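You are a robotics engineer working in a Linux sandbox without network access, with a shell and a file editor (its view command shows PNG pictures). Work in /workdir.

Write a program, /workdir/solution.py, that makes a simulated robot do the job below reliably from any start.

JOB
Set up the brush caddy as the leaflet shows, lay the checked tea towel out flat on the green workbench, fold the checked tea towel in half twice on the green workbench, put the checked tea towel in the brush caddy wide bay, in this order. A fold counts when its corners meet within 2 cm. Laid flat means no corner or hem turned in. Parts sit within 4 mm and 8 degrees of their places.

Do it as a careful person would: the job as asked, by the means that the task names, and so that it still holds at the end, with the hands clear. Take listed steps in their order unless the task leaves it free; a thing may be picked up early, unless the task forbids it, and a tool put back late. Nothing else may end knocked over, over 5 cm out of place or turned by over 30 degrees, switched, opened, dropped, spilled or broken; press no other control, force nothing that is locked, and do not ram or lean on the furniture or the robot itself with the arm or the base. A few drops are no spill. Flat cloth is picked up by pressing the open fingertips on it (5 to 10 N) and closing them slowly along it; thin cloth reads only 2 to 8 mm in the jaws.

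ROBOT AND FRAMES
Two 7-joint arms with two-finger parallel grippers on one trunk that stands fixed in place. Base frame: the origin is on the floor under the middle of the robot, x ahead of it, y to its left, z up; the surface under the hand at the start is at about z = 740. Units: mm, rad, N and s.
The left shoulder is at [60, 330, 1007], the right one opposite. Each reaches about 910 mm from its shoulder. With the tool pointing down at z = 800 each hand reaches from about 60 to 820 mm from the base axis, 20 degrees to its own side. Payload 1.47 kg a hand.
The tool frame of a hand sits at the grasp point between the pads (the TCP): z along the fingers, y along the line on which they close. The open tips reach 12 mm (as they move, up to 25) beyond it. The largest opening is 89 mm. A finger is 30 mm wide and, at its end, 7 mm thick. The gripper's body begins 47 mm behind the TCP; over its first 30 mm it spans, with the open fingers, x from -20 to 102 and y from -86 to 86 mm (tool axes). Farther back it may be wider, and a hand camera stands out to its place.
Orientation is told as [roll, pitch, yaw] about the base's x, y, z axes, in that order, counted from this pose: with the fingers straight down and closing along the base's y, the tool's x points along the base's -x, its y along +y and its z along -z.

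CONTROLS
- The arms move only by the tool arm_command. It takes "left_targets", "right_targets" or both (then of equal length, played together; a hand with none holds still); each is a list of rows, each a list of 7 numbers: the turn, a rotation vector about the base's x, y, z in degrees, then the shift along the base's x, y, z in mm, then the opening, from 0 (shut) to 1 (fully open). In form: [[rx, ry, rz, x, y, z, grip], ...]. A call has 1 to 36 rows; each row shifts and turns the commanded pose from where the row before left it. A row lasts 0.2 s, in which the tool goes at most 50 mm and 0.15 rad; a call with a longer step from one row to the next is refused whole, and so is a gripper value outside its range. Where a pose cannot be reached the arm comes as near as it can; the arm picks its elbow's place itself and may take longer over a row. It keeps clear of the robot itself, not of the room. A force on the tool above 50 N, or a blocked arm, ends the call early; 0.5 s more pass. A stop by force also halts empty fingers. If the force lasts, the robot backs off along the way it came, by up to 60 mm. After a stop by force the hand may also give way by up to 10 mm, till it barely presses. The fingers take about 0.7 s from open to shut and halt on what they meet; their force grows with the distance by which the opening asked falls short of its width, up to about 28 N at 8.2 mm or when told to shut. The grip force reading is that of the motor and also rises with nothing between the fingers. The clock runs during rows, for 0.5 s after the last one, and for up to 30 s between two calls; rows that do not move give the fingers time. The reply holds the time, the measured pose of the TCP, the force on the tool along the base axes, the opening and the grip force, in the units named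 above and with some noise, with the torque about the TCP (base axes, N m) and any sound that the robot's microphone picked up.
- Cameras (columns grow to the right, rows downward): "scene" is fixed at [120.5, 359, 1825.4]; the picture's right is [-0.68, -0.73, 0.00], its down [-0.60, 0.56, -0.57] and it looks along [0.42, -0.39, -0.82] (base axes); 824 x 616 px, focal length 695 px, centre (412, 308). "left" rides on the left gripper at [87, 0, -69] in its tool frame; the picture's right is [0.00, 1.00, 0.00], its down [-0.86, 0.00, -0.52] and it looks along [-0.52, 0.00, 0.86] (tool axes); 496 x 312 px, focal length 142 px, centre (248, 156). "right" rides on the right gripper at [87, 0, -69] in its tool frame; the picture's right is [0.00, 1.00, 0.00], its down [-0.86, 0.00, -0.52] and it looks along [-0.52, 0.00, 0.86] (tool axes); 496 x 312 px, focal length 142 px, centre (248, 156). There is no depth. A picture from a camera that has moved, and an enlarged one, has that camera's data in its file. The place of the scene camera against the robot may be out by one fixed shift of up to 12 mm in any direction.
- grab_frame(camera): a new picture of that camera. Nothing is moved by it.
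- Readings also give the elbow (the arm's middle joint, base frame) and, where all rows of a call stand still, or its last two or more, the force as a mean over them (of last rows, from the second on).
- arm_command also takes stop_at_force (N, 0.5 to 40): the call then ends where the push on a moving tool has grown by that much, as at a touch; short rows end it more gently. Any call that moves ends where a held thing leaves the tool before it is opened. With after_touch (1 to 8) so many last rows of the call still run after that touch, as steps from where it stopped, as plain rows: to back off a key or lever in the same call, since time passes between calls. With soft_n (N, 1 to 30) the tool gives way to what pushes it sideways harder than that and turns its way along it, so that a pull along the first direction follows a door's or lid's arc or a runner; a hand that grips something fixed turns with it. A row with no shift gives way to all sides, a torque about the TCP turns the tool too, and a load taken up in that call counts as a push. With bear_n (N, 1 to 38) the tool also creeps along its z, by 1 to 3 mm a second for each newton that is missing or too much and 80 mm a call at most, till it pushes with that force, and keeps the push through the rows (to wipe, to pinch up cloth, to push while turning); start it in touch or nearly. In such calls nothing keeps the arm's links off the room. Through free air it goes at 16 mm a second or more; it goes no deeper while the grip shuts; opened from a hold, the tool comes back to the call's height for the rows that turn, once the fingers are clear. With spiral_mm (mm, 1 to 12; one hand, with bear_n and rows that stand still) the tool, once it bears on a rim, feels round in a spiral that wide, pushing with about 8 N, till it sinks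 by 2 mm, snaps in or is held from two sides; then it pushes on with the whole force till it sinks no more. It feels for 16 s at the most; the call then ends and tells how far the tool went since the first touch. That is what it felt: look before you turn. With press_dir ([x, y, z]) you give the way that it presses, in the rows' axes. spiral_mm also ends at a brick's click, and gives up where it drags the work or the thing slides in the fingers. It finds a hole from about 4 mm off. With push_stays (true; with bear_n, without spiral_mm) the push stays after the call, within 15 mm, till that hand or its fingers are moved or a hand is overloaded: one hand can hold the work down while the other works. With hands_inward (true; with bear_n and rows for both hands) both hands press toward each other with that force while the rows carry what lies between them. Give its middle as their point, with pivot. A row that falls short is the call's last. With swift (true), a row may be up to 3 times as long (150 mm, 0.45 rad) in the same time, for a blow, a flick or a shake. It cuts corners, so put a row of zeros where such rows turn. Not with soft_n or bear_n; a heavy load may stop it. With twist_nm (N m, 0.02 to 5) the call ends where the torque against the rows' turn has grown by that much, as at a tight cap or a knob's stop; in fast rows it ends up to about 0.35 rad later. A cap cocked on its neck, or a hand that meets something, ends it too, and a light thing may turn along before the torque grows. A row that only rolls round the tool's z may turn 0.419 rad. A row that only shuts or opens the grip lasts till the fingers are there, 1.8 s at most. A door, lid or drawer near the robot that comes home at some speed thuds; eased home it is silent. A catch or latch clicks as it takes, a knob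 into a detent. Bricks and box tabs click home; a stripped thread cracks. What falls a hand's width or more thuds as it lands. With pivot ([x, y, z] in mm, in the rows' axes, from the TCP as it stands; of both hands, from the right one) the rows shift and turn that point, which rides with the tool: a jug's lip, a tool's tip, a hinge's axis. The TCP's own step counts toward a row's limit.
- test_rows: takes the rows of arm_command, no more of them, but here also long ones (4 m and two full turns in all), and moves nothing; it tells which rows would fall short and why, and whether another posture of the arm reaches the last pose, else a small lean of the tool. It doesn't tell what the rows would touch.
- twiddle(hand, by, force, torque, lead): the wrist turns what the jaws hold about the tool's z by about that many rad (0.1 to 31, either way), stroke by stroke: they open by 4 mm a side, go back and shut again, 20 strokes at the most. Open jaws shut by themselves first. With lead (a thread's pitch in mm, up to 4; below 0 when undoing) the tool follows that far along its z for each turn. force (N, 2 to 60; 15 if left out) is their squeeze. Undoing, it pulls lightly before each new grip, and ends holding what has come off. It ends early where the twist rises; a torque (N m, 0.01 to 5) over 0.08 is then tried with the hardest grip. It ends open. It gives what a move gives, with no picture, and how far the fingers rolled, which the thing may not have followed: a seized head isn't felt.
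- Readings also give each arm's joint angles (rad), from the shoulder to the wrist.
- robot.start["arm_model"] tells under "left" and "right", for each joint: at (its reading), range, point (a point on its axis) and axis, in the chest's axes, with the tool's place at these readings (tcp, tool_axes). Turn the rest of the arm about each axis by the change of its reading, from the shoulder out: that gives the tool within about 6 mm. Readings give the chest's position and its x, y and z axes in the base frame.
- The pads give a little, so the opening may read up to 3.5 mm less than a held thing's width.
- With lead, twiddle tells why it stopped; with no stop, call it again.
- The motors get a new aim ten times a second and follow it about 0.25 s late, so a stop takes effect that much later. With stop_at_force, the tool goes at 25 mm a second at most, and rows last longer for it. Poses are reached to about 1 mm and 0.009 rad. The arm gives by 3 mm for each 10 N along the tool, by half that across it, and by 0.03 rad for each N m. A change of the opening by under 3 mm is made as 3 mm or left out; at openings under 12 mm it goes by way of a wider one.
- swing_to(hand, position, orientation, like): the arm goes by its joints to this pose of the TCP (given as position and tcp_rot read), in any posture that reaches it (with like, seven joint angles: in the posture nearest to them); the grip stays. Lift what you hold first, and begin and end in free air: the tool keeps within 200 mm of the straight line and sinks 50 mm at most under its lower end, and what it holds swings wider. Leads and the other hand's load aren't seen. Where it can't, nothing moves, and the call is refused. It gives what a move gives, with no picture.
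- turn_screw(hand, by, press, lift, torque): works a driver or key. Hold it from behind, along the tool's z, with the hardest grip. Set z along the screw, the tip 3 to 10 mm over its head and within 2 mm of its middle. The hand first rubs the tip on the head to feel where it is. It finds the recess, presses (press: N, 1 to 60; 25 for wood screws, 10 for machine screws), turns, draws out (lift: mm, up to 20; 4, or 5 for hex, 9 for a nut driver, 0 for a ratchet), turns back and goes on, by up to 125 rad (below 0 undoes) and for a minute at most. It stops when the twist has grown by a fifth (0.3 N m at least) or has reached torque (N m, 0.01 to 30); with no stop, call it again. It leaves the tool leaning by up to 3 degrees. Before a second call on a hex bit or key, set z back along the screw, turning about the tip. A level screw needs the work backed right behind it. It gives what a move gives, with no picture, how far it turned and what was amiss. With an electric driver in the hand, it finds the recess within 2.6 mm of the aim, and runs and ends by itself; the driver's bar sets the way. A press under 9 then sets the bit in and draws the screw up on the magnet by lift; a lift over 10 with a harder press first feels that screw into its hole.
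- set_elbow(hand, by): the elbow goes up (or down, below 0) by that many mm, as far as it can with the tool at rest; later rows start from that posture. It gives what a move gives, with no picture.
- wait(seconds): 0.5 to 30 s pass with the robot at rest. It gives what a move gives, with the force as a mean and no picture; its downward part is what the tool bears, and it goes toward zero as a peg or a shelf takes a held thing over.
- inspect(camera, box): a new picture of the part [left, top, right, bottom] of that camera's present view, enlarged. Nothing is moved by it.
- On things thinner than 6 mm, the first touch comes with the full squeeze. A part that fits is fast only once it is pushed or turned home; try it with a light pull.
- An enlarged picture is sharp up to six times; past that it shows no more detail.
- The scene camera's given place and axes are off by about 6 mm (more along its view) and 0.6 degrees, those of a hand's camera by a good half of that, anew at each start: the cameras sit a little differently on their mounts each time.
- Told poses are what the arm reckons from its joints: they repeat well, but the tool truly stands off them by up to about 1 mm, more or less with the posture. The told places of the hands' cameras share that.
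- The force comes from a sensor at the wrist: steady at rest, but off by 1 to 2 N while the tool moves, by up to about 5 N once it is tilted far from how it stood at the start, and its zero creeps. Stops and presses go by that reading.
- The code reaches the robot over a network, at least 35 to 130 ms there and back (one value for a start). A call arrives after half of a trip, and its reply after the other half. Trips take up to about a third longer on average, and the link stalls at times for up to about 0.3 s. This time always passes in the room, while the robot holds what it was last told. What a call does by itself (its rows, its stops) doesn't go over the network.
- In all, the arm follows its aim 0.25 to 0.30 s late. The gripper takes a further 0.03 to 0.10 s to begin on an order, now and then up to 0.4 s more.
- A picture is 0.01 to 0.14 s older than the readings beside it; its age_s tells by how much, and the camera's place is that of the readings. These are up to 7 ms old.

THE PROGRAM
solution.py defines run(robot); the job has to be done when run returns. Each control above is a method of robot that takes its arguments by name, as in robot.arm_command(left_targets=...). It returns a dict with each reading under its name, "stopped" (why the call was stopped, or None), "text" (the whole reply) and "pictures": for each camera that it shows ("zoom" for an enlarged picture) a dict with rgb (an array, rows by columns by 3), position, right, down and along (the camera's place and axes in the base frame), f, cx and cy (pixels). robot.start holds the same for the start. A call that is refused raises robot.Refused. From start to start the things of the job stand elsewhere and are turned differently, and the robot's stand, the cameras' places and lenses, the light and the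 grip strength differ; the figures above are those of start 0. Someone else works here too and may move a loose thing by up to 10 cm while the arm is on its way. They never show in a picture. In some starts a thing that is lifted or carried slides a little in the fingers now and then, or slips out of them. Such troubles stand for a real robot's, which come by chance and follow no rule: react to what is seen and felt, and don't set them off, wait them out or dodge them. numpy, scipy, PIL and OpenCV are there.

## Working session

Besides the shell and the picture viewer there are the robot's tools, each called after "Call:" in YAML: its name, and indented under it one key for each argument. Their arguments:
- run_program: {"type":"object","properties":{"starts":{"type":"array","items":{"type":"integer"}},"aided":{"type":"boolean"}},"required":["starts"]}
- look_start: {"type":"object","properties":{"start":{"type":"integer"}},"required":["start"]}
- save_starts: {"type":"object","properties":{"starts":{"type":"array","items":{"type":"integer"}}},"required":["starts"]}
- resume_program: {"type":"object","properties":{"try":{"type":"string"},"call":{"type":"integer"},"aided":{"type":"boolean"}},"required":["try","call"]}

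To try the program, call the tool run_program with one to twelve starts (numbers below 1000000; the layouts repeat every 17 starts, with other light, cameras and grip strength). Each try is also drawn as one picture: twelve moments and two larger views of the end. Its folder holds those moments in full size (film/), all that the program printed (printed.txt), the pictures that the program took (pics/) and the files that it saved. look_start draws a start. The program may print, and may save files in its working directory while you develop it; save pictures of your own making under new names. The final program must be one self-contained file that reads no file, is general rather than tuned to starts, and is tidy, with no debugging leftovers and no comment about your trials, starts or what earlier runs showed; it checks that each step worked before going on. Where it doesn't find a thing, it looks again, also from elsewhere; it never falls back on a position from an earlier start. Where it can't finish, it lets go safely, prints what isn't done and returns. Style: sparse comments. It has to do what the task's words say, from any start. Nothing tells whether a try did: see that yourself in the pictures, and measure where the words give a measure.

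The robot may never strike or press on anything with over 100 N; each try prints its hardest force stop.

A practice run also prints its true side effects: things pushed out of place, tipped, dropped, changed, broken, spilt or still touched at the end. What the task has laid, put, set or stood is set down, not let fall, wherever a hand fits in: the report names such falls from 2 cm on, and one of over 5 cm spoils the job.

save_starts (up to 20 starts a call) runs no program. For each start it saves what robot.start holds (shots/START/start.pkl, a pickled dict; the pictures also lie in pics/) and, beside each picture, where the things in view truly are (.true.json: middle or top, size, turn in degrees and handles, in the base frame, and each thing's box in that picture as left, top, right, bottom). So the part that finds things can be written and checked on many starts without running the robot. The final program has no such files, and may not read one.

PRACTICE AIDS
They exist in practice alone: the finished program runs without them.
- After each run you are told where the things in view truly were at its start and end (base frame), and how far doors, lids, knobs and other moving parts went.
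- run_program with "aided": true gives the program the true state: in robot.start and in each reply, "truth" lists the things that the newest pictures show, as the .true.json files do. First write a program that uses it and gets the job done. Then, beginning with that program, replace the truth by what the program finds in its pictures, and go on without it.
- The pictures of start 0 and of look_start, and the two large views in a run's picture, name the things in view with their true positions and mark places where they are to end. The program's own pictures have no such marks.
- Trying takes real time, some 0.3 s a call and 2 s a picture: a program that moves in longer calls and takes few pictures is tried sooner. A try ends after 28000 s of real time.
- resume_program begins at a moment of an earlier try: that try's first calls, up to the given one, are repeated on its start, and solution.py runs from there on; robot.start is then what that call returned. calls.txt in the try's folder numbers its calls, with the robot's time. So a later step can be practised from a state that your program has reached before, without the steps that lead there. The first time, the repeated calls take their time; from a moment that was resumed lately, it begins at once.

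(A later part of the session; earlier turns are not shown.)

```bash
cd /workdir && cat src/30_seen.py src/35_things.py
```

```text
# ---------------------------------------------------------------- colours and searching

COLOURS = ("blue", "yellow", "red", "green", "pale", "brown", "bench", "wood", "busy")


def chroma(rgb):
    """Greenness and blueness, which hardly change with the light."""
    r, g, b = np.moveaxis(np.log(rgb + 6), -1, 0)
    return g - (r + b) / 2, b - r


def bench_cast(views):
    green, blue = chroma(np.concatenate([view.smooth[::4, ::4] for view in views]))
    bench = (green > 0.6 * np.percentile(green, 75)) & (blue > -0.5)
    return np.array([np.median(green[bench]), np.median(blue[bench])])


def colours(view):
    """How much each pixel looks like each of COLOURS; they are judged against the colour of the bench."""
    if "colours" not in view.maps:
        g, b = (channel - cast for channel, cast in zip(chroma(view.smooth), view.lens.cast))
        warm = expit((-g - 0.08) / 0.02) * expit((g + 0.3) / 0.03)
        lush = expit((g - 0.12 * b - 0.085) / 0.02)
        grey = view.smooth.mean(-1)
        busy = cv2.blur(np.abs(grey - cv2.blur(grey, (5, 5))), (5, 5)) / view.level.mean(-1)
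        view.maps["colours"] = np.float32(np.dstack([
            expit((b - 2 * g - 0.45) / 0.08),
            expit((g + 0.02) / 0.04) * expit((-b - 1.05) / 0.1),
            expit((-g - 0.33) / 0.035) * expit((-b - 0.9) / 0.1),
            lush * expit((b + 0.85) / 0.08),
            warm * expit((b + 0.88) / 0.05) * expit(-b / 0.08),
            warm * expit((-b - 0.82) / 0.05),
            (1 - lush) * expit((g + 0.085) / 0.015) * expit((0.6 - np.abs(b)) / 0.08),
            warm * expit((-b - 0.1) / 0.08),
            np.minimum(busy / 0.12, 1)]))
    return view.maps["colours"]


class Space:
    """Level sections through the room: the colours that several pictures agree on at each point."""
    STEP = 3.0

    def __init__(self, views, low, high):
        self.views, self.low, self.levels = views, np.array(low, float), {}
        self.xy = np.stack(np.meshgrid(*(np.arange(a, b, self.STEP) for a, b in zip(low, high)), indexing="ij"), -1)
        self.allowed = np.ones(self.xy.shape[:2], bool)

    def within(self, allowed):
        space = copy.copy(self)
        space.allowed = self.allowed & allowed
        return space

    def level(self, z):
        z = round(z / 4) * 4
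        if z not in self.levels:
            points = np.dstack([self.xy, np.full(self.xy.shape[:2], z)])
            total, count = np.zeros(points.shape[:2] + (len(COLOURS),), np.float32), np.zeros(points.shape[:2])
            for view in self.views:
                pixels = view.project(points)
                seen = view.inside(pixels)
                total[seen] += lookup(colours(view), pixels[seen])
                count += seen
            self.levels[z] = np.moveaxis(total / np.float32(np.maximum(count, 1.2))[..., None], -1, 0).copy()
        return self.levels[z]

    def match(self, groups, yaws, count=1, apart=20.0):
        """The best places (score, x, y, yaw) for groups of samples (colour, points); "not " turns a colour round."""
        shape = np.array(self.xy.shape[:2])
        best, best_yaw = np.zeros(shape, np.float32), np.zeros(shape)
        for yaw in yaws:
            score = np.float32(self.allowed)
            for colour, points in groups:
                total = np.zeros(shape, np.float32)
                for point in np.asarray(points, float) @ turn(UP, yaw).T:
                    shift = np.round(point[:2] / self.STEP).astype(int)
                    a, b = np.maximum(shift, 0), np.maximum(np.minimum(shape + shift, shape), np.maximum(shift, 0))
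                    c, d = a - shift, b - shift
                    section = self.level(point[2])[COLOURS.index(colour.split()[-1])]
                    total[c[0]:d[0], c[1]:d[1]] += section[a[0]:b[0], a[1]:b[1]]
                score *= 1 - total / len(points) if colour.startswith("not ") else total / len(points)
            best_yaw[score > best] = yaw
            best = np.maximum(best, score)
        found = []
        for _ in range(count):
            k = np.unravel_index(best.argmax(), best.shape)
            found.append((float(best[k]), *self.xy[k], best_yaw[k]))
            best[np.linalg.norm(self.xy - self.xy[k], axis=-1) < apart] = 0
        return found


def grid(us, vs, zs):
    return np.stack(np.meshgrid(us, vs, zs), -1).reshape(-1, 3).astype(float)


def circle(radius, z, n=8):
    return ring(z * UP, radius, n)[0]


# ---------------------------------------------------------------- the things

BENCH = 740.0
TIP = 23.5


def block(centre, half, top, yaw=0.0, radius=0.0, slope=0.0):
    """An obstacle that rises from the bench: a rounded rectangle and its top, which may slope along it."""
    return np.array([centre[0], centre[1], half[0], half[1], *direction(yaw), radius, top, slope])


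class Rod:
    """A round part. Its bands are (from, to, colour) along the axis, from the foot."""

    def __init__(self, name, radius, bands, bore=0.0):
        self.name, self.radius, self.bands, self.bore = name, radius, bands, bore
        self.length, self.width = bands[-1][1], 2 * radius
        self.colour = bands[0][2]
        self.centre, self.axis = None, UP

    def placed(self, centre, axis=UP):
        rod = copy.copy(self)
        rod.centre, rod.axis = np.array(centre, float), unit(axis)
        return rod

    def standing(self, on, foot):
        return self.placed(on.point(foot) + self.length / 2 * UP)

    def moved(self, p, R):
        return self.placed(p + R @ self.centre, R @ self.axis)

    def end(self, sign):
        return self.centre + sign * self.axis * self.length / 2

    @property
    def foot(self):
        return self.end(-1)

    @property
    def head(self):
        return self.end(1)

    @property
    def upright(self):
        return self.axis[2] > 0.9

    def blocks(self):
        half = norm((self.head - self.centre)[:2])
        top = self.centre[2] + abs(self.axis[2]) * self.length / 2 + self.radius * norm(self.axis[:2])
        return [block(self.centre, (half, 0), top, heading(self.axis), self.radius + 1)]

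    @property
    def floor(self):
        return self.centre[2] - (self.length / 2 if self.upright else self.radius)

    def frames(self):
        """All the orientations in which it looks the same; their z is its axis."""
        y = np.array([0.0, 1, 0]) if self.upright else unit(np.cross(UP, self.axis))
        x = unit(np.cross(y, self.axis))
        frame = np.array([x, np.cross(self.axis, x), self.axis]).T
        if self.upright:
            return [frame @ turn(UP, spin) for spin in range(0, 360, 15)]
        frames = [frame, frame @ turn(UP, 180)]
        return frames + [f @ turn([0, 1, 0], 180) for f in frames if self.bore]

    def holds(self):
        """Ways to grip it: a cost and the tool's pose in its frame."""
        ways = []
        if self.upright:
            for pitch in (0, 10, -10, 20, -20, 32, -32, 44):
                for cost, depth in ((0, 16), (1, 10), (4, 4)):
                    ways.append((cost + (pitch / 12) ** 2, pitch, depth + 8 * (self.length > 100), 13))
        else:
            for pitch in (35, 45, 60, 74, 82, 90, 105, 120, -60, -74, -82, -90, -105, -120):
                sin, cos = np.abs(direction(pitch))[::-1]
                ahead = TIP - (self.radius - 2.5 - 15 * cos) / sin
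                for depth in np.arange(10, 43 if self.bore else 66, 9):
                    ways.append((abs(depth - 22) / 15 + (abs(pitch) - 35) / 10, pitch, depth + 13 * direction(pitch)[0], ahead))
        return [(cost, (self.length / 2 - depth) * UP - ahead * tool(0, pitch)[:, 2], tool(0, pitch))
                for cost, pitch, depth, ahead in ways]

    def hull(self):
        rings = np.vstack([circle(self.radius, z) for z in np.linspace(-0.5, 0.5, 7) * self.length])
        return self.centre + rings @ self.frames()[0].T

    def facing(self, view):
        """Directions across the axis, toward the camera and sideways, and the half angle of the side in view."""
        offset = view.eye - self.centre
        offset = offset - self.axis * (offset @ self.axis)
        toward = unit(offset + 1e-3 * view.axes[:, 0])
        return toward, np.cross(self.axis, toward), np.degrees(np.arccos(self.radius / max(norm(offset), self.radius + 0.1)))

    def contours(self, view, hidden, like):
        """What shows of its outline, bands and ends, but for the lengths hidden at its foot and head."""
        toward, side, half = self.facing(view)
        low, high = hidden[0], self.length - hidden[1]
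        parts = []
        for sign in (-1, 1):
            edge = self.foot + self.radius * (turn(self.axis, sign * half) @ toward)
            parts.append(line(edge + (low + 2) * self.axis, edge + (high - 2) * self.axis, 12))
        for height in [band[0] for band in self.bands] + [self.length]:
            if low <= height <= high:
                parts.append(arc(self.foot + height * self.axis, toward, side, self.radius, -65, 65, 10))
        for sign, covered in ((1, hidden[1]), (-1, hidden[0])):
            if not covered and sign * unit(view.eye - like.end(sign)) @ like.axis > 0.35:
                end = self.end(sign)
                parts.append(arc(end, toward, side, self.radius, 80, 280, 16))
                if self.bore:
                    parts.append(arc(end, toward, sign * side, self.bore, 0, 360, 24, -1))
        return joined(*parts)

    def likeness(self, views, hidden=(0, 0)):
        """How well the colours on it agree with the pictures, from 0 to 1."""
        sums = {}
        for view in views:
            toward, side, half = self.facing(view)
            for low, high, colour in self.bands:
                low, high = max(low, hidden[0]) + 3, min(high, self.length - hidden[1]) - 3
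                if colour is None or high <= low:
                    continue
                normals = np.array([turn(self.axis, angle) @ toward for angle in (-35, 0, 35)]).repeat(6, 0)
                points = self.foot + np.tile(np.linspace(low, high, 6), 3)[:, None] * self.axis + self.radius * normals
                if high > self.length - 4:
                    rim = arc(self.head, toward, side, (self.radius + self.bore) / 2, 0, 360, 8)[0]
                    points, normals = np.vstack([points, rim]), np.vstack([normals, np.tile(self.axis, (8, 1))])
                rays, pixels = view.eye - points, view.project(points)
                weights = np.maximum((rays * normals).sum(1) / np.linalg.norm(rays, axis=1) - 0.1, 0) * view.inside(pixels)
                values = lookup(colours(view), pixels)[:, COLOURS.index(colour)]
                sums[colour] = sums.get(colour, 0) + np.array([values @ weights, weights.sum()])
        shares = [total / weight for total, weight in sums.values() if weight > 0.5]
        return float(min(shares, default=0))

    def fitted(self, views, reach=5.0, tilt=3.0, sink=4.0, hidden=(0, 0)):
        """The rod moved to where the pictures show it, and how sure that is."""
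        u = unit(np.cross(UP, self.axis)) if not self.upright else np.array([1.0, 0, 0])
        v = np.cross(self.axis, u)

        def rod(x):
            return self.placed(x[:3], self.axis + np.radians(x[3]) * u + np.radians(x[4]) * v)

        def contours(x, view):
            return rod(x).contours(view, hidden, self)

        views = [view for view in views if view.inside(view.project(np.array([self.foot, self.centre, self.head]))).any()]
        if not views:
            return self, 0.0
        guess = slide(views, contours, np.r_[self.centre, 0, 0], reach)
        x, share = refine(views, contours, guess, [4, 4, sink, tilt if self.upright else 8, tilt])
        return rod(x), share * rod(x).likeness(views, hidden)

    def candidates(self, space, count):
        """Where it may stand or lie."""
        floor, r, half = BENCH + 5, self.radius, self.length / 2
        shown = [band for band in self.bands if band[2] == self.colour][-1]
        groups = [(self.colour, grid(0, 0, floor + np.linspace(max(shown[0], 0.4 * shown[1]), shown[1] - 12, 4))),
                  ("not " + self.colour, circle(r + 9, floor + shown[1]))]
        if self.bands[-1][2] == self.colour:
            groups.append((self.colour, circle((r + self.bore) / 2, floor + self.length)))
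        else:
            groups.append((self.bands[-1][2], circle(r / 2, floor + self.length)))
        rods = [self.placed([x, y, floor + half]) for score, x, y, _ in space.match(groups, [0], count + 2) if score > 0.08]
        z = BENCH + r + 3
        groups = [(colour, grid(np.linspace(low + 4, high - 4, 4) - half, [-r / 2, r / 2], z))
                  for low, high, colour in self.bands if colour]
        groups.append(("not " + self.colour, np.vstack([grid(np.linspace(-half, half, 4), [-r - 7, r + 7], z),
                                                        grid([-half - 9, half + 9], [-r / 2, r / 2], z)])))
        for score, x, y, yaw in space.match(groups, range(0, 180 if self.bore else 360, 10), count + 1):
            if score > 0.15:
                rods.append(self.placed([x, y, z - 1], at(direction(yaw), 0)))
        return rods


TUBES = [Rod(f"{colour} tube", 15, ((0, 75, colour),), bore=12) for colour in ("blue", "yellow", "red")]
BRUSHES = [Rod(f"{colour} brush", 8.3, ((0, 90, colour), (90, 114, None), (114, 130, "wood")))
           for colour in ("blue", "yellow", "red")]
STICK = Rod("paste stick", 12.5, ((0, 12, "green"), (12, 58, "pale"), (58, 82, "green")))


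class Flat:
    """A thing that stands level, given by a point, a yaw and a rise above its usual height."""
    SLOPE = 0.0

    def __init__(self, x, y, yaw, rise=0.0):
        self.xy, self.yaw, self.rise = np.array([x, y], float), float(yaw), float(rise)

    def point(self, local):
        return np.asarray(local, float) @ turn(UP, self.yaw).T + at(self.xy, BENCH + self.rise)

    def covers(self, points, margin=0.0):
        u, v, du, dv, _ = self.SOLID[0]
        return np.all(np.abs((points[..., :2] - self.xy) @ turn(UP, self.yaw)[:2, :2] - (u, v)) < (du + margin, dv + margin), -1)

    def carry(self, contours):
        points, tangents, signs = contours
        return self.point(points), tangents @ turn(UP, self.yaw).T, signs

    def blocks(self):
        return [block(self.point([u, v, 0]), (du, dv), BENCH + self.rise + top, self.yaw, slope=self.SLOPE)
                for u, v, du, dv, top in self.SOLID]

    def fitted(self, views, reach=5.0, swing=3.0, sink=1.0):
        def contours(x, view):
            return type(self)(*x).carry(self.EDGES)

        x = slide(views, contours, np.r_[self.xy, self.yaw, self.rise], reach)
        x, share = refine(views, contours, x, [4, 4, swing, sink], (reach + 1, 3.0, 1.8, 1.2))
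        return type(self)(*x), share

    @classmethod
    def candidates(cls, space, count=1):
        groups = [(colour, points + BENCH * UP) for colour, points in cls.SAMPLES]
        return [(score, cls(x, y, yaw)) for score, x, y, yaw in space.match(groups, cls.YAWS, count)]


def outline(corners, spacing, sign=0):
    corners = np.array(corners, float)
    return joined(*[line(a, b, int(norm(b - a) / spacing) + 1, sign) for a, b in zip(corners, corners[1:])])


def rectangle(us, vs, z, spacing, sign=0):
    (a, b), (c, d) = sorted(us), sorted(vs)
    return outline([(a, c, z), (b, c, z), (b, d, z), (a, d, z), (a, c, z)], spacing, sign)


class Caddy(Flat):
    """Its x runs from the wide bay to the row of holes; ROW goes from the blue tube to the red one."""
    ROW = (-60, 0, 60)
    BAY, SLOT, PEGS, HOLES = -55.0, 46.0, 76.0, 125.0
    FLOOR, PEG_TOP, RIM = 8.0, 22.0, 30.0
    HOLE_RIMS = joined(*[ring(np.array([125.0, v, 28.0]), 13.9, 24, -1) for v in ROW])
    PEG_RIMS = joined(*[ring(np.array([76.0, v, 22.0]), 9.5, 16, 1) for v in ROW])
    EDGES = joined(HOLE_RIMS, PEG_RIMS, rectangle((104, 150), (-95, 95), 28, 6, 1), rectangle((-155, 155), (-100, 100), 29, 8),
                   *[rectangle(46 + a * np.array([4.4, 7.7]), b * np.array([81.4, 95.6]), 41, 4, 1)
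                     for a in (-1, 1) for b in (-1, 1)])
    SOLID = ((0, 0, 155, 100, 8), (0, 98, 155, 2, 31), (0, -98, 155, 2, 31), (153, 0, 2, 100, 31), (-153, 0, 2, 100, 31),
             (125, 0, 26, 96, 28), (76, 0, 11, 72, 22), (46, 89, 8, 7, 42), (46, -89, 8, 7, 42))
    SAMPLES = (("brown", grid([-135, -80, -25, 30], [-80, 0, 80], 8)),
               ("wood", grid([-148, -50, 50, 148], [-93, 93], 28)),
               ("pale", grid([109, 143], [-85, -30, 30, 85], 28)),
               ("not wood", np.vstack([grid([-140, -50, 50, 140], [-110, 110], 28), grid([-165, 165], [-80, 0, 80], 28)])))
    YAWS = range(0, 360, 4)


class Board(Flat):
    EDGES = outline([(150, -62.5, 6), (150, 62.5, 6), (-150, 62.5, 6), (-150, -62.5, 6), (150, -62.5, 6)], 8)
    SOLID = ((0, 0, 150, 63, 6), (-75, 14, 74, 17, 36), (-75, -40, 60, 10, 16), (52, 48, 97, 10, 16))
    SAMPLES = (("wood", grid(np.linspace(-143, 143, 9), -56, 6)), ("wood", grid([-143, 143], [-40, -20], 6)),
               ("not bench", grid([-140, -100, -50, -10], 14, 36)), ("bench", grid(np.linspace(-140, 140, 9), -69, 6)),
               ("bench", grid([-157, 157], [-55, -35, -15], 6)))
    YAWS = range(-130, -49, 2)


class Leaflet(Flat):
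    """Given by the middle of its lower edge; it leans back along its x."""
    EDGES = outline([(135, 210, 265), (0, 210, 1), (0, -210, 1), (135, -210, 265)], 10)
    SOLID = ((97, 0, 98, 211, 194),)
    SLOPE = 265 / 135
    SAMPLES = (("pale", np.vstack([grid(6, np.linspace(-200, 200, 9), 12), grid(35, [-200, 200], 68)])),
               ("bench", grid(-9, np.linspace(-200, 200, 9), 0)),
               ("not pale", np.vstack([grid(6, [-220, 220], 12), grid(20, [-220, 220], 40)])))
    YAWS = range(-40, 41, 2)


class Handle(Flat):
    """Given by the middle of its lower edge, which runs along its x."""
    name, width, upright, axis = "handle", 6.0, True, UP
    EDGES = joined(*[outline([(-95, v, 20), (-95, v, 50), (-50, v, 90), (50, v, 90), (95, v, 50), (95, v, 20)], 6) for v in (-3, 3)],
                   line(np.array([-50.0, -3, 90]), np.array([-50.0, 3, 90]), 3),
                   line(np.array([50.0, -3, 90]), np.array([50.0, 3, 90]), 3))
    SOLID = ((0, 0, 95, 4, 55), (0, 0, 88, 4, 72), (0, 0, 70, 4, 90))
    SAMPLES = (("busy", grid(np.linspace(-47, 47, 9), 0, 95)), ("busy", grid(np.linspace(-30, 30, 5), 0, 57)),
               ("wood", grid([-85, -60, 60, 85], 0, [25, 50])), ("wood", grid(np.linspace(-45, 45, 5), 0, 90)),
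               ("not busy", grid([-70, -60, 60, 70], 0, 95)))
    YAWS = range(0, 180, 3)

    @property
    def centre(self):
        return self.point([0, 0, 0])

    @property
    def floor(self):
        return self.centre[2]

    def frames(self):
        return [turn(UP, self.yaw + spin) for spin in (0, 180)]

    def holds(self):
        return [(abs(u) / 30 + (pitch / 12) ** 2, np.array([u, 0, 90 - 6.0]) - (TIP - 6) * tool(0, pitch)[:, 2], tool(0, pitch))
                for pitch in (0, 10, -10, 20, -20) for u in (0, 30, -30)]

    def hull(self):
        return self.point(np.vstack([grid(np.linspace(-95, 95, 17), [-3, 3], [0, 50]), grid([-50, 50], [-3, 3], 90)]))

    def standing(self, on, foot):
        return Handle(*on.point(foot)[:2], on.yaw + 90, foot[2])

    def moved(self, p, R):
        x, y, z = p + R @ self.centre
        return Handle(x, y, heading(R @ at(direction(self.yaw), 0)), z - BENCH)


HANDLE = Handle(0, 0, 0)
```

```bash
cd /workdir && cat src/40_vantage.py src/45_scene.py src/50_grasp.py
```

```text
# ---------------------------------------------------------------- taking pictures

CAMERA_AXES = np.array([[0.0, 1, 0], [-0.857, 0, -0.515], [-0.515, 0, 0.857]])
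CRUISE = BENCH + 225


def zoom(hand, points, margin=25.0):
    """An enlarged picture that holds the points."""
    whole = hand.rig.robot.start["pictures"][hand.side]
    size = np.array(whole["rgb"].shape[1::-1])
    local = ((np.array(points) - hand.p) @ hand.R - CAMERA) @ CAMERA_AXES.T
    depth = np.maximum(local[:, 2:], 30)
    pixels, room = size / 2 + whole["f"] * local[:, :2] / depth, margin * whole["f"] / depth
    low, high = (pixels - room).min(0), (pixels + room).max(0)
    box = size * np.clip(((high - low) / size).max(), 0.2, 1)
    corner = np.clip((low + high - box) / 2, 0, size - box)
    return hand.picture([*corner, *(corner + box)])


def panorama(hand):
    """Four pictures that cover what the fingers leave free."""
    return [hand.picture([u, v, u + 149, v + 94]) for u in (100, 247) for v in (0, 90)]


def eye_at(eye, R):
    return np.asarray(eye, float) - R @ CAMERA, R


def look_down(hand, target, distance, yaw, slant=0):
    """Takes the camera over the target, slanted as little from the given slant as its reach needs."""
    axis = at(-perp(direction(hand.bearing(target))), 0)
    for angle in sorted(range(-30, 55, 6), key=lambda a: abs(a - slant)):
        lean = turn(axis, angle)
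        p, R = eye_at(target + lean @ UP * distance, lean @ tool(yaw, -10))
        p[2] = max(p[2], CRUISE)
        if hand.reaches(p, R):
            return hand.travel(p, R)
    raise Failed("the camera cannot get there")


def calibrate(hand, caddy, far_views):
    """Learns how the camera sits from pictures of the caddy's holes and pegs; returns the caddy."""
    lens, rims = hand.lens, joined(Caddy.HOLE_RIMS, Caddy.PEG_RIMS)
    target, views, marks = caddy.point([95, 0, 25]), [], []
    for off, slant in ((90, 0), (180, 0), (180, 24), (270, 0)):
        look_down(hand, target, 260, hand.bearing(target) + off, slant)
        views.append(zoom(hand, caddy.point(grid([45, 150], [-90, 90], 25)), 8))
        x = slide(views[-1:], lambda x, view: Caddy(*x).carry(rims), np.r_[caddy.xy, caddy.yaw], 14)
        marks.append(views[-1].project(Caddy(*x).point(rims[0])))

    def contours(x, view):
        lens.error = x[4:]
        return Caddy(*x[:4]).carry(rims)

    def misses(x):
        shapes = [contours(x, view)[0] for view in views]
        return np.r_[np.ravel([view.project(points) - mark for view, points, mark in zip(views, shapes, marks)]) / 15,
                     (x - guess) / spread]

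    guess = np.r_[caddy.xy, caddy.yaw, 0, lens.error]
    spread = np.r_[20, 20, 5, 1, [0.006] * 3, [3.5] * 3]
    x, _ = refine(views, contours, least_squares(misses, guess, x_scale=spread).x, spread, (3, 3, 2, 1.2))
    x, _ = refine(views + far_views, contours, x, spread, (4, 3, 2, 1.2))
    x, share = refine(views, contours, x, spread / 1000, (1.2,))
    log("CAL", hand.side, x[:4], np.degrees(x[4:7]) * 10, x[7:], share)  # DEV
    lens.error = x[4:] if share > 0.6 else guess[4:]
    if share <= 0.6:
        raise Failed("the caddy is not where it was seen")
    return Caddy(*x[:4])


# ---------------------------------------------------------------- the scene

class Scene:
    """Where the things are, as last seen."""
    LOW, HIGH = (170, -680), (900, 380)

    def __init__(self, rig):
        self.rig = rig
        self.caddy = self.board = self.leaflet = self.heap = None
        self.front = self.left_edge = None
        self.loose, self.doubted = [], []
        self.calibrated = set()
        self.surveys = 0

    def park(self, hand):
        p = hand.chain.shoulder + [300, np.sign(hand.chain.shoulder[1]) * 110, 90]
        if norm(hand.p - p) > 20:
            hand.move(hand.leaning(at(hand.p, max(hand.p[2], CRUISE)), hand.R, hand.p))
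            hand.travel(p, tool(hand.bearing(p) + 180))

    def use(self, hand):
        self.park(self.rig.left if hand is self.rig.right else self.rig.right)
        return hand

    def wide_views(self):
        """Pictures of the bench from several places, a little different each time."""
        left, right = self.rig.left, self.rig.right
        jog = at(35 * direction(137 * self.surveys), 0) * (self.surveys > 0)
        self.surveys += 1
        views = {left: [], right: []}
        TRUTH["tag"] = "wide"  # DEV
        for hand, eye, R in ((left, (520, 130, 470), tool(180, -15)), (right, (470, -330, 470), tool(180, -13)),
                             (right, (520, -330, 470), tool(180, -42)), (right, (290, -70, 400), tool(-20, 10))):
            self.use(hand).travel(*hand.leaning(*eye_at(eye + BENCH * UP + jog, R), eye + BENCH * UP))
            views[hand] += panorama(hand) if R[2, 2] < -0.9 else [hand.picture([100, 0, 396, 186])]
        TRUTH["tag"] = ""  # DEV
        for hand in views:
            hand.lens.cast = bench_cast(views[hand])
        return views

    def find(self, kind, space, least):
        fits = [(score, *thing.fitted(space.views)) for score, thing in kind.candidates(space, 3) if score > least]
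        if not fits:
            return None
        score, thing, share = max(fits, key=lambda fit: fit[0] * (fit[2] + 0.1))
        log("FIND", kind.__name__, score, share, thing.xy, thing.yaw)  # DEV
        return thing

    def survey(self):
        """Finds everything but the small parts; returns what it saw."""
        views = self.wide_views()
        every = sum(views.values(), [])
        self.caddy = self.find(Caddy, Space(every, self.LOW, self.HIGH), 0.2)
        if self.caddy is None:
            raise Failed("the caddy is not to be seen")
        for hand in (self.rig.right, self.rig.left):
            if hand not in self.calibrated:
                self.caddy = calibrate(self.use(hand), self.caddy, views[hand])
                self.calibrated.add(hand)
        space = self.on_bench(Space(every, self.LOW, self.HIGH))
        self.caddy = self.caddy.fitted(every, 2.0, 1.0, 0.3)[0] if self.surveys > 1 else self.caddy
        self.board = self.find(Board, space.within(~self.caddy.covers(space.xy, 30)), 0.12) or self.board
        behind = (self.board or self.caddy).xy[0] + 50
        self.leaflet = self.find(Leaflet, Space(every, (behind, -800), (1000, 330)), 0.3) or self.leaflet
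        plan = Plan(views[self.rig.right][:4], (220, -750), (730, 50), BENCH + 10)
        self.heap = Cloth(plan, ~np.any([thing.covers(plan.xy, 12) for thing in self.furniture()], 0))
        return space

    def on_bench(self, space):
        """Finds the bench's front and left edges; returns the space over it."""
        labels, _ = ndimage.label(ndimage.binary_opening(space.level(BENCH)[COLOURS.index("bench")] > 0.5, iterations=4))
        sizes = np.bincount(labels.ravel())
        sizes[0] = 0
        x, y = space.xy[sizes[labels] > sizes.max() / 8].T
        self.front, self.left_edge = np.percentile(x, 0.3) + 1, np.percentile(y, 99.7) - 3
        log("BENCH", self.front, self.left_edge)  # DEV
        return space.within((space.xy[..., 0] > self.front) & (space.xy[..., 1] < self.left_edge))

    def furniture(self):
        return [thing for thing in (self.caddy, self.board, self.leaflet) if thing]

    def obstacles(self):
        """The blocks of the furniture, with the caddy set up."""
        return np.array([b for thing in self.furniture() + [part.standing(self.caddy, foot) for part, foot, _ in STEPS]
                         for b in thing.blocks()])

    def floor(self, point):
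        for thing in (self.caddy, self.board):
            if thing and thing.covers(point):
                return BENCH + thing.SOLID[0][4]
        return BENCH

    def settled(self, rod):
        """The rod set level on what is under it, if it is nearly so."""
        axis = UP if rod.upright else at(rod.axis, 0)
        level = rod.placed(rod.centre + (self.floor(rod.centre) - rod.floor) * UP, axis)
        return level if norm(level.centre - rod.centre) < 8 and norm(level.axis - rod.axis) < 0.15 else rod

    def is_doubted(self, part):
        return any(norm(centre - part.centre) < 8 for centre in self.doubted)

    def find_parts(self, space, kind, count, taken):
        """The likeliest parts of a kind that are not where other things are."""
        if kind is HANDLE:
            handle = self.find(Handle, space, 0.1)
            if handle:
                handle.rise = self.floor(handle.centre) - BENCH
            return [handle.fitted(space.views, 2.0)[0]] if handle else []
        hidden = (35 if kind.length > 100 else 0, 0)
        fits = [rod.fitted(space.views, hidden=hidden if rod.upright else (0, 0)) for rod in kind.candidates(space, count + 2)]
        found = []
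        for rod, sure in sorted(fits, key=lambda fit: self.is_doubted(fit[0]) - fit[1]):
            printed = self.leaflet and self.leaflet.covers(rod.centre, -5)
            others = np.array([b for other in found + taken for b in other.blocks()]).reshape(-1, 9)
            if sure > 0.15 and not printed and clearance(np.linspace(rod.foot, rod.head, 9), others) > 0:
                found.append(self.settled(rod))
                log("PART", kind.name, sure, rod.centre, rod.axis * 100, true_miss(found[-1]))  # DEV
        return found[:count]

    def blocks(self, things):
        """The obstacles that the furniture, the towel and the given things make."""
        blocks = [b for thing in self.furniture() + things for b in thing.blocks()]
        if self.heap.found:
            inside = ndimage.distance_transform_edt(self.heap.mask)[::12, ::12]
            for xy, depth in zip(self.heap.plan.xy[::12, ::12][inside > 4], inside[inside > 4]):
                if all(clearance(at(xy, BENCH)[None], np.array(rod.blocks())) > 8 for rod in self.loose if not rod.upright):
                    blocks.append(block(xy, (0, 0), BENCH + min(depth, 35), radius=4))
        return np.array(blocks)


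# ---------------------------------------------------------------- planning grasps

SPARE = 12.0
HOVER = 48.0


def gripper_parts(opening):
    """Points on the two fingers, on the body and wrist, and on the camera, in the tool frame."""
    half = opening / 2
    profile = np.vstack([[(half, TIP), (half + 7, TIP), (half + 7, 14), (half + 13, 12), (half + 13, 0)],
                         np.linspace((half + 13, -18), (52 + 0.43 * opening, -40 - 0.26 * opening), 6)])
    fingers = [np.array([(x, side * y, z) for x in (-15, -5, 5, 15) for y, z in profile]) for side in (-1, 1)]
    across = np.linspace(-53, 53, 10)
    body = np.vstack([grid(np.linspace(-28, 28, 6), across, -47), grid([-31, 31], across, -59),
                      grid([-38, 38], across, np.arange(-71, -140, -13)), *[circle(50, z, 20) for z in range(-150, -250, -16)]])
    camera = np.vstack([grid(np.linspace(38, 102, 7), np.linspace(-25, 25, 5), -55), grid(102, [-25, -12, 0, 12, 25], [-70, -85])])
    return *fingers, body, camera


def gripper(opening):
    return np.vstack(gripper_parts(opening))


def close_view(hand, points, margin=25.0):
    """An enlarged picture that holds the points, less what the gripper itself hides."""
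    *fingers, body, _ = gripper_parts(hand.opening)
    own = [finger[finger[:, 2] > -35] for finger in fingers] + [body[body[:, 2] > -60]]
    return zoom(hand, points, margin).without([hand.p + part @ hand.R.T for part in own])


def clearance(points, blocks):
    """The least distance between a set of points and the blocks."""
    offset = points[..., None, :2] - blocks[:, :2]
    ahead = offset[..., 0] * blocks[:, 4] + offset[..., 1] * blocks[:, 5]
    along = np.abs(ahead) - blocks[:, 2]
    across = np.abs(offset[..., 1] * blocks[:, 4] - offset[..., 0] * blocks[:, 5]) - blocks[:, 3]
    flat = np.hypot(np.maximum(along, 0), np.maximum(across, 0)) + np.minimum(np.maximum(along, across), 0) - blocks[:, 6]
    over = (points[..., None, 2] - blocks[:, 7] - ahead * blocks[:, 8]) / np.hypot(1, blocks[:, 8])
    gaps = np.where((flat > 0) & (over > 0), np.hypot(flat, over), np.maximum(flat, over))
    return gaps.min((-1, -2), initial=100)


def posed(points, poses):
    return np.array([p + points @ R.T for p, R in poses])


def carry(hand, goal, blocks, load=np.zeros((0, 3))):
    """Up, across and down to a pose, as low as the things on the way allow."""
    points, best = np.vstack([gripper(hand.opening if len(load) else hand.grip), load]), None
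    foot = load[np.argmin(load @ hand.R[2])] if len(load) else np.zeros(3)
    for z in np.arange(BENCH + 110, BENCH + 330, 20):
        tops = [(p, R) if p[2] >= z else hand.leaning(at(p, z), R, at(p, z) + R @ foot) for p, R in ((hand.p, hand.R), goal)]
        across = hand.path(*tops, speed=15, spin=5)[len(hand.path(tops[0], speed=15, spin=5)) - 1:]
        gap = clearance(posed(points, across), blocks[blocks[:, 7] > z - 190]).min()
        if best is None or gap > best[0] + 1:
            best = gap, tops
        if gap > 14:
            break
    log("CARRY", z, best[0])  # DEV
    if norm(best[1][0][0] - hand.p) > 2:
        hand.move(best[1][0])
    hand.travel(*best[1][1])
    hand.move(goal, speed=30)


def stances(thing, hold, blocks, picking=False):
    """The poses with which the open gripper can have a hold on a thing, each with a cost, the roomiest first."""
    poses = [(thing.centre + frame @ hold[1], frame @ hold[2]) for frame in thing.frames()]
    points = posed(gripper(thing.width + SPARE), poses)
    near = np.linalg.norm(blocks[:, :2] - thing.centre[:2], axis=1) < 260 + blocks[:, 2:4].max(1)
    gaps = clearance(points, blocks[near & (blocks[:, 7] > max(thing.floor + 1, points[..., 2].min() - 11))])
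    eyes = posed(CAMERA[None], poses) + HOVER * UP
    sights = clearance(eyes + (thing.centre + (thing.centre[2] - thing.floor) / 2 * UP - eyes) * np.linspace(0.2, 0.9, 12)[:, None],
                       blocks[near]) if picking else np.full(len(poses), 100)
    found = [(max(0, 11 - gap) ** 2 / 8 + 4 * (sight < 3), pose)
             for gap, sight, pose, low in zip(gaps, sights, poses, points[..., 2].min(1))
             if gap > 2 and low > thing.floor + 2 and pose[1][2, 2] < (-0.68 if thing.upright else -0.5)]
    return sorted(found, key=lambda stance: stance[0])


def best_stance(hand, found, rise, blocks):
    """The cheapest of the stances that a hand can take and rise from."""
    def cost(stance):
        p, R = stance[1]
        return (stance[0] + ((norm(p[:2] - hand.chain.shoulder[:2]) - 470) / 170) ** 2
                + (wrap(split_pose(R)[1] - hand.bearing(p) + 180) / 140) ** 2)

    for stance in sorted(found, key=cost):
        p, R = stance[1]
        if abs(wrap(split_pose(R)[1] - hand.bearing(p))) < 12 or norm(p - 250 * R[:, 2] - hand.chain.shoulder) > 760:
            continue
        q = hand.chain.solve(p + rise * UP, R)
        q = hand.chain.solve(p, R) if q is not None else None
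        if q is not None and abs(q[5]) > 0.25:
            joints = hand.chain.forward(q)[2]
            if clearance(np.linspace(joints[3], joints[5], 8), blocks) > 65:
                return cost(stance) + 10 * max(0, 0.7 - q[5]), stance[1]
    return np.inf, None


class Move:
    """Which hand takes a part where, and with what poses."""

    def __init__(self, cost, hand, part, pick, goal, place):
        self.cost, self.hand, self.part, self.pick, self.goal, self.place = cost, hand, part, pick, goal, place

    def carried(self):
        """The part where the hand holds it now."""
        R = self.hand.R @ self.pick[1].T
        return self.part.moved(self.hand.p - R @ self.pick[0], R)

    def load(self):
        """Points on the held part, in the tool frame."""
        return (self.part.hull() - self.pick[0]) @ self.pick[1]


def plan_move(hands, part, goal, depth, blocks):
    """The cheapest way to take a part to a goal that is entered from depth above; None if there is none."""
    best = None
    for hold in sorted(part.holds(), key=lambda hold: hold[0]):
        if best and hold[0] + 1 > best.cost:
            break
        places = stances(goal, hold, blocks)
        picks = places and stances(part, hold, blocks, True)
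        if not picks or best and hold[0] + picks[0][0] + places[0][0] + 1 > best.cost:
            continue
        for hand in hands:
            first, pick = best_stance(hand, picks, HOVER, blocks)
            second, place = best_stance(hand, places if pick else [], max(HOVER, depth + SPARE), blocks)
            if place and (best is None or hold[0] + first + second < best.cost):
                best = Move(hold[0] + first + second, hand, part, pick, goal, place)
    return best
```

```bash
cd /workdir && cat src/55_assembly.py src/57_room.py; cat seats.py; ls runs | tail -30
```

```text
# ---------------------------------------------------------------- setting up the caddy

TRIES = 10
# The leaflet's steps: a part, the place of its foot in the caddy and how deep it goes in.
STEPS = ([(tube, (Caddy.PEGS, v, Caddy.FLOOR), 14) for tube, v in zip(TUBES, Caddy.ROW)]
         + [(brush, (Caddy.PEGS, v, Caddy.PEG_TOP), 61) for brush, v in zip(BRUSHES, Caddy.ROW)]
         + [(STICK, (Caddy.HOLES, v, Caddy.FLOOR), 20) for v in Caddy.ROW]
         + [(HANDLE, (Caddy.SLOT, 0, Caddy.FLOOR), 33)])


def shift_between(old, new):
    """The level motion (p, R) that takes a thing to where it is seen now."""
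    swing = new.yaw - old.yaw if isinstance(old, Flat) else 0 if old.upright else heading(new.axis) - heading(old.axis)
    R = turn(UP, swing)
    a, b = (thing.point([0, 0, 0]) if isinstance(thing, Flat) else thing.head if thing.upright else thing.centre
            for thing in (old, new))
    return at(b - R @ a, 0), R


def shifted(pose, motion):
    return motion[0] + motion[1] @ pose[0], motion[1] @ pose[1]


class Assembly:
    def __init__(self, scene):
        self.scene, self.hands = scene, list(scene.rig.hands.values())
        self.done = []
        self.load = None

    def seat(self, step):
        return step[0].standing(self.scene.caddy, step[1])

    def parts(self, but=None):
        return [self.seat(step) for step in self.done if step is not but] + [part for part in self.scene.loose if part is not but]

    def blocks(self, but=None):
        return self.scene.blocks(self.parts(but))

    def clear_view(self, view, thing, but):
        """The view less the other parts that stand in front of a thing."""
        distance = norm((thing.centre - view.eye)[:2])
        return view.without([part.hull() for part in self.parts(but) if 8 < norm((part.centre - thing.centre)[:2])
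                             and norm((part.centre - view.eye)[:2]) < distance + 10])

    def take_stock(self):
        scene = self.scene
        space = scene.survey()
        kinds = [step[0] for step in STEPS if step not in self.done]
        scene.loose = []
        for kind in dict.fromkeys(kinds):
            scene.loose += scene.find_parts(space, kind, kinds.count(kind), self.parts())
        return len(scene.loose) == len(kinds)

    def holds(self, hand, part):
        return part.width - 4.5 < hand.opening < part.width + 3

    def pick(self, move):
        """Grips a part where a close look shows it."""
        hand, part = self.scene.use(move.hand), move.part
        hand.grip = part.width + SPARE
        carry(hand, (move.pick[0] + HOVER * UP, move.pick[1]), self.blocks())
        TRUTH["tag"] = "pick"  # DEV
        view = self.clear_view(close_view(hand, part.hull()), part, part)
        if isinstance(part, Handle):
            seen, sure = part.fitted([view], 3.0, 1.0, 0.3)
        else:
            seen, sure = part.fitted([view], 7.0, 1.0, 0.3, (35 * (part.upright and part.length > 100), 0))
        log("PICK", part.name, sure, seen.centre - part.centre, seen.axis * 100, true_miss(seen))  # DEV
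        note(kind="pick", part=part, seen=seen)  # DEV
        if sure < 0.2:
            if not self.scene.is_doubted(part):
                self.scene.doubted.append(part.centre)
                raise Failed(f"the {part.name} is no longer there")
            seen = part
        p, R = shifted(move.pick, shift_between(part, seen))
        hand.move((p + 32 * UP, R))
        if hand.move(p, stop_at_force=4):
            hand.move(p + HOVER * UP)
            raise Failed(f"something is in the way of the {part.name}")
        hand.set_grip(max(part.width - 9, 0))
        if not self.holds(hand, part):
            self.let_go(hand, part)
            raise Failed(f"the fingers missed the {part.name}")
        self.load = move, (p, R)
        hand.move(p + HOVER * UP, speed=20)

    def let_go(self, hand, part):
        hand.set_grip(part.width + SPARE, 2)
        self.load = None
        hand.move(hand.p + HOVER * UP, speed=25)

    def put_back(self):
        move, (p, R) = self.load
        if self.holds(move.hand, move.part):
            carry(move.hand, (p + HOVER * UP, R), self.blocks(move.part), move.load())
            move.hand.move(p - 3 * UP, stop_at_force=8 if isinstance(move.part, Handle) else 3)
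        self.let_go(move.hand, move.part)

    def pass_rim(self, hand, p):
        """Eases the handle past the rim; where an end lands on it, tries again a little toward the other end."""
        along, rim = at(direction(self.scene.caddy.yaw + 90), 0), p[2] + Caddy.RIM - Caddy.FLOOR
        step, free = 0.0, hand.moment
        for attempt in range(1, 11):
            for depth in (3, 6, 9):
                landed = hand.move(at(hand.p, rim - depth), speed=1.5, stop_at_force=2.5) or norm(hand.moment - free) > 0.1
                log("MOMENT", depth, (hand.moment - free) * 100)  # DEV
                if landed:
                    break
            else:
                return
            on_jaws = hand.p[2] > rim + 7.5
            hand.shift(-0.8 * UP)
            pressed = hand.moment
            hand.shift(4 * UP)
            lever = np.cross(UP, pressed - hand.moment) @ along
            log("RIM", hand.p - p, pressed - hand.moment, lever)  # DEV
            if on_jaws:
                hand.shift(np.cross(UP, along) * 1.5 * attempt * (-1) ** attempt)
            else:
                step = -np.sign(lever) * (0.8 if lever * step > 0 else 1.4)
                hand.shift(step * along)

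    def foot_error(self, hand, rod, view):
        """How far the foot of a held rod, whose height is known, has swung aside in the fingers."""
        points, tangents, signs = rod.contours(view, (0, 0), rod)
        pads, closing = hand.p + 14 * hand.R[:, 2], hand.R[:, 1]

        def moved(points, x):
            return pads + (points - pads) @ turn(closing, x[0]).T + x[1] * closing + x[2] * np.cross(closing, UP) + x[3] * UP

        fits = [refine([view], lambda x, _: (moved(points, x), tangents, signs), [tilt, 0, 0, 0], [4, 2, 1.5, 0.7], (4, 3, 1.8, 1.2))
                for tilt in (0, -4, 4)]
        x, share = max(fits, key=lambda fit: fit[1] - 0.004 * abs(fit[0][0]))
        log("FOOT", x, share, moved(rod.foot, x) - rod.foot)  # DEV
        return at(moved(rod.foot, x) - rod.foot, 0) * (share > 0.5)

    def put(self, move, depth):
        hand, scene, held = move.hand, self.scene, move.part
        planned, slid = scene.caddy, 0.0
        carry(hand, (move.place[0] + (max(depth, 14) + SPARE + 4) * UP, move.place[1]), self.blocks(held), move.load())
        for attempt in range(5):
            if not self.holds(hand, held):
                raise Failed(f"the {held.name} slipped out")
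            TRUTH["tag"] = "put"  # DEV
            now = move.carried().moved(-slid * UP, np.eye(3))
            view = close_view(hand, move.goal.hull() * [1, 1, 0] + (BENCH + 25) * UP, 65)
            caddy, share = scene.caddy.fitted([view.without([part.hull() for part in self.parts(held) + [now]])], 3.0, 0.6, 0.3)
            log("PUT", held.name, share, caddy.xy - scene.caddy.xy, caddy.yaw - scene.caddy.yaw, true_miss(now))  # DEV
            note(kind="put", caddy=caddy, before=scene.caddy, nominal=now)  # DEV
            if share < 0.3:
                raise Failed("the caddy is no longer there")
            scene.caddy = caddy
            p, R = shifted(move.place, shift_between(planned, caddy))
            if attempt and isinstance(held, Rod):
                p -= self.foot_error(hand, now, view) + (0, 0, 2, -2, 0)[attempt] * np.cross(R[:, 1], UP)
            hand.move((at(p, min(hand.p[2], p[2] + depth + 10)), R))
            if isinstance(held, Handle):
                self.pass_rim(hand, p + slid * UP)
            if depth:
                hand.move(at(hand.p, p[2] + depth - 5), speed=2.5, stop_at_force=7) or hand.move(at(hand.p, p[2] - 6), stop_at_force=7)
            else:
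                hand.move(p - 6 * UP, stop_at_force=3)
            log("SHORT", hand.p - p)  # DEV
            if depth and hand.p[2] - p[2] > 5:
                stuck = hand.p[2] - p[2] > depth - (13 if isinstance(held, Handle) else 2)
                if not stuck or attempt == 4:
                    hand.play([hand.row()] * 4, bear_n=10, press_dir=[0, 0, -1], **({"spiral_mm": 4} if stuck else {}))
                    log("PRESS", hand.p - p)  # DEV
            short = hand.p[2] - p[2]
            if short < (max(depth - 4, 10) if isinstance(held, Rod) else 6):
                self.let_go(hand, held)
                return move.goal.moved(*shift_between(planned, caddy))
            if isinstance(held, Handle) and short < 20:
                hand.move(at(hand.p, p[2] + depth + 20), speed=15)
                break
            slid = float(np.clip(short - depth, 0, 12))
            hand.move(at(hand.p, p[2] + depth + slid + 6))
        raise Failed(f"the {held.name} does not go in")

    def is_home(self, hand, handle):
        """Presses on the handle's top, near each end, and feels whether it is down on the floor."""
        hand.grip = 0
        for _ in range(2):
            proud = []
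            for u in (32, -32):
                p = handle.point([u, 0, 90 + TIP])
                R = tool(handle.yaw + 180 * (abs(wrap(handle.yaw - hand.yaw)) > 90))
                p, R = hand.leaning(p, R, p - TIP * UP, 70)
                carry(hand, (p + 25 * UP, R), self.blocks())
                hand.move(p - 6 * UP, stop_at_force=6)
                proud.append(hand.p[2] - p[2])
                hand.move(p + 70 * UP)
            log("PROUD", np.array(proud))  # DEV
            if max(proud) < 4.5:
                return True
        return False

    def moves(self, part, step):
        """A way to its seat: straight there, or else by way of the bay, where it can be gripped anew."""
        caddy, blocks, seat, depth = self.scene.caddy, self.blocks(part), self.seat(step), step[2]
        direct = plan_move(self.hands, part, seat, depth, blocks)
        if direct or isinstance(part, Handle):
            return direct and (direct.cost, direct, depth)
        middle = caddy.point([Caddy.BAY, 0, Caddy.FLOOR])
        rests = [part.placed(middle + part.length / 2 * UP)]
        for yaw in (180, 270, 90, 225, 135) if not part.upright else ():
            axis = at(direction(caddy.yaw + yaw), 0)
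            rests.append(part.placed(middle + part.radius * UP - (70 - part.length / 2) * axis, axis))
        for rest in rests:
            first = plan_move(self.hands, part, rest, 0, blocks)
            second = first and plan_move(self.hands, rest, seat, depth, blocks)
            if second:
                return 10 + first.cost + second.cost, first, 0
        return None

    def seated(self, views, step):
        seat = self.seat(step)
        views = [self.clear_view(view, seat, step) for view in views]
        if isinstance(seat, Handle):
            seen, sure = seat.fitted(views, 2.0, 1.0, 4.0)
        else:
            seen, sure = seat.fitted(views, 3.0, 4.0, 4.0, (step[2] * (not seat.bore), 0))
        log("CHECK", seat.name, sure, seen.centre - seat.centre, seen.axis * 100, true_miss(seat))  # DEV
        note(kind="check", seat=seat, seen=seen)  # DEV
        return sure > 0.2 and norm(seen.centre - seat.centre) < 7 and abs(seen.centre[2] - seat.centre[2]) < 4

    def look_over(self, steps):
        """Keeps as done those of the steps whose parts are seen in their seats."""
        scene, views = self.scene, []
        hand, target = scene.use(scene.rig.right), scene.caddy.point([85, 0, 70])
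        TRUTH["tag"] = "over"  # DEV
        for ahead in (-60, 90):
            look_down(hand, target + at(direction(scene.caddy.yaw) * ahead, 0), 300, hand.bearing(target) + 180)
            views.append(close_view(hand, scene.caddy.point(grid([30, 155], [-100, 100], [8, 120])), 10))
        self.done = steps
        scene.caddy = scene.caddy.fitted([view.without([part.hull() for part in self.parts()]) for view in views], 4.0, 1.5, 0.5)[0]
        self.done = [step for step in steps if self.seated(views, step)]

    def do(self, step):
        scene = self.scene
        for _ in range(3):
            ways = [way for way in (self.moves(part, step) for part in scene.loose if part.name == step[0].name) if way]
            if not ways:
                raise Failed(f"no {step[0].name} is in sight and in reach")
            _, move, depth = min(ways, key=lambda way: way[0])
            log("MOVE", step[0].name, move.hand.side, move.cost, depth)  # DEV
            self.pick(move)
            rest = self.put(move, depth)
            scene.loose.remove(move.part)
            if isinstance(rest, Handle) and not self.is_home(move.hand, rest):
                raise Failed("the handle does not sit right")
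            if depth:
                self.done.append(step)
                TRUTH["tag"] = "check"  # DEV
                if not self.seated([close_view(move.hand, self.seat(step).hull())], step):
                    self.look_over(self.done)
                if step not in self.done:
                    raise Failed(f"the {step[0].name} does not sit right")
                return
            scene.loose.append(rest)
        raise Failed(f"the {step[0].name} cannot be brought to its place")

    def run(self):
        """Returns the names of the parts that are not in place."""
        tried = []
        for attempt in range(TRIES):
            try:
                if self.load:
                    self.put_back()
                if not self.take_stock():
                    if tried:
                        self.look_over(tried)
                    if not self.take_stock() and attempt < TRIES - 3:
                        raise Failed("not all parts are in sight")
                for step in STEPS:
                    if step not in self.done:
                        tried += [step] * (step not in tried)
                        self.do(step)
                self.look_over(self.done)
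                if len(self.done) == len(STEPS):
                    break
            except Failed as trouble:
                log("TROUBLE", trouble)  # DEV
                print(f"Looking again: {trouble}.")
        return [step[0].name for step in STEPS if step not in self.done]


# ---------------------------------------------------------------- making room

class Room:
    """Slides the caddy and the board to the left, to make room for the towel, and back again."""
    SIDE = -190.0
    # Where each is gripped, the tool's yaw against its own and the width between the fingers.
    HOLDS = {"caddy": ((-153, 0, 14 + TIP), 90, 4), "board": ((-50, 14, 16 + TIP), 180, 34)}

    def __init__(self, scene):
        self.scene = scene
        self.moved = dict.fromkeys(self.HOLDS, 0.0)

    def find(self, name):
        scene = self.scene
        for _ in range(3):
            thing, hand = getattr(scene, name), scene.use(scene.rig.right)
            if thing:
                look_down(hand, thing.point([0, 0, 0]), 330, hand.bearing(thing.xy) + 180)
                view = close_view(hand, thing.point(grid([-155, 155], [-80, 80], 20)), 20)
                seen, share = thing.fitted([view], 8.0, 2.0, 0.5)
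                log("ROOM", name, share, seen.xy, seen.yaw, seen.xy - thing.xy)  # DEV
                if share > 0.28:
                    setattr(scene, name, seen)
                    return seen
            scene.survey()
        raise Failed(f"the {name} is not to be seen")

    def slide(self, name, thing, by):
        local, yaw, width = self.HOLDS[name]
        p = thing.point(local)
        poses = [(hand, tool(thing.yaw + yaw + flip)) for hand in self.scene.rig.hands.values() for flip in (0, 180)]
        others = np.array([b for other in self.scene.furniture() if other is not thing for b in other.blocks()]
                          + [block(self.scene.caddy.point([95, 0, 0]), (55, 95), BENCH + 155, self.scene.caddy.yaw)])
        poses = [(hand, R) for hand, R in poses if abs(wrap(split_pose(R)[1] - hand.bearing(p))) > 35
                 and all(hand.reaches(p + shift, R) for shift in ([0, by, 0], [0, by, 150], [0, 0, 150], [0, 0, 0]))]
        if not poses:
            raise Failed(f"the {name} is out of reach")
        hand, R = max(poses, key=lambda pose: min(clearance(p + gripper(width + 20) @ pose[1].T, others), 30)
                      - abs(norm(p[:2] - pose[0].chain.shoulder[:2]) - 450) / 20)
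        self.scene.use(hand).move(hand.leaning(at(hand.p, max(hand.p[2], CRUISE)), hand.R, hand.p), grip=width + 20)
        hand.travel(*hand.leaning(at(p, CRUISE), R, p))
        hand.move((p + 40 * UP, R))
        if not hand.move(p, stop_at_force=4):
            hand.set_grip(max(width - 9, 0))
            if width - 4 < hand.opening < width + 4:
                hand.shift([0, by, 0], speed=12)
                self.moved[name] += hand.p[1] - p[1]
                thing.xy = thing.xy + (hand.p - p)[:2]
            hand.set_grip(width + 20, 2)
        hand.move(hand.p + 50 * UP, hand.leaning(at(hand.p, CRUISE), R, hand.p))

    def arrange(self, wanted):
        for name in self.HOLDS:
            for _ in range(4):
                thing = self.find(name)
                by = wanted(name, thing)
                if abs(by) < 12:
                    break
                self.slide(name, thing, by)
            else:
                raise Failed(f"the {name} does not move")

    def make(self):
        def wanted(name, thing):
            u, v, du, dv, _ = thing.SOLID[0]
            ys = thing.point(grid([-du, du], [-dv, dv], 0))[:, 1]
            return max(min(self.SIDE + 50 * (name == "caddy") - ys.min(), self.scene.left_edge - 8 - ys.max()), 0)

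        self.arrange(wanted)

    def restore(self):
        self.arrange(lambda name, thing: -self.moved[name])


import devlib,sys,glob,numpy as np
def offs(T):
    T={**{t['name']+str(i if 'paste' in t['name'] else ''):t for i,t in enumerate(T)}}
    if 'brush caddy' not in T: return None
    c=T['brush caddy']; a=np.radians(c['yaw']); R=np.array([[np.cos(a),np.sin(a)],[-np.sin(a),np.cos(a)]]); out=[]
    for k,t in T.items():
        if any(w in k for w in('tube','stencil','paste','handle')):
            u,v=R@(np.array(t['centre'][:2])-c['centre'][:2]); U=125 if 'paste' in k else 46 if 'handle' in k else 76
            V=0 if 'handle' in k else np.clip(round(v/60),-1,1)*60
            out.append('%s %.1f/%s'%(k[0]+k.split()[1][0],np.hypot(u-U,v-V),t.get('tilt')))
    return ' '.join(sorted(out,key=lambda s:s[1]+s[0]))
for d in sorted(glob.glob('runs/'+sys.argv[1]+'*')):
    V=devlib.views(d); print(d)
    o=[i for i,v in enumerate(V) if v['tag']=='over' and v['truth']]
    for v in ([V[o[0]]] if o else [])+[V[-1]]: print('   ',v['tag'],offs(v['truth']))
077_start10
077_start13
077_start14
077_start15
077_start2
077_start3
077_start4
077_start6
077_start7
077_start8
078_start1
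079_start0
079_start1
079_start10
079_start13
079_start14
079_start15
079_start2
079_start3
079_start4
079_start6
079_start7
079_start8
080_start10
081_start10
082_start0
083_start0
084_start0
085_start0
086_start0
```

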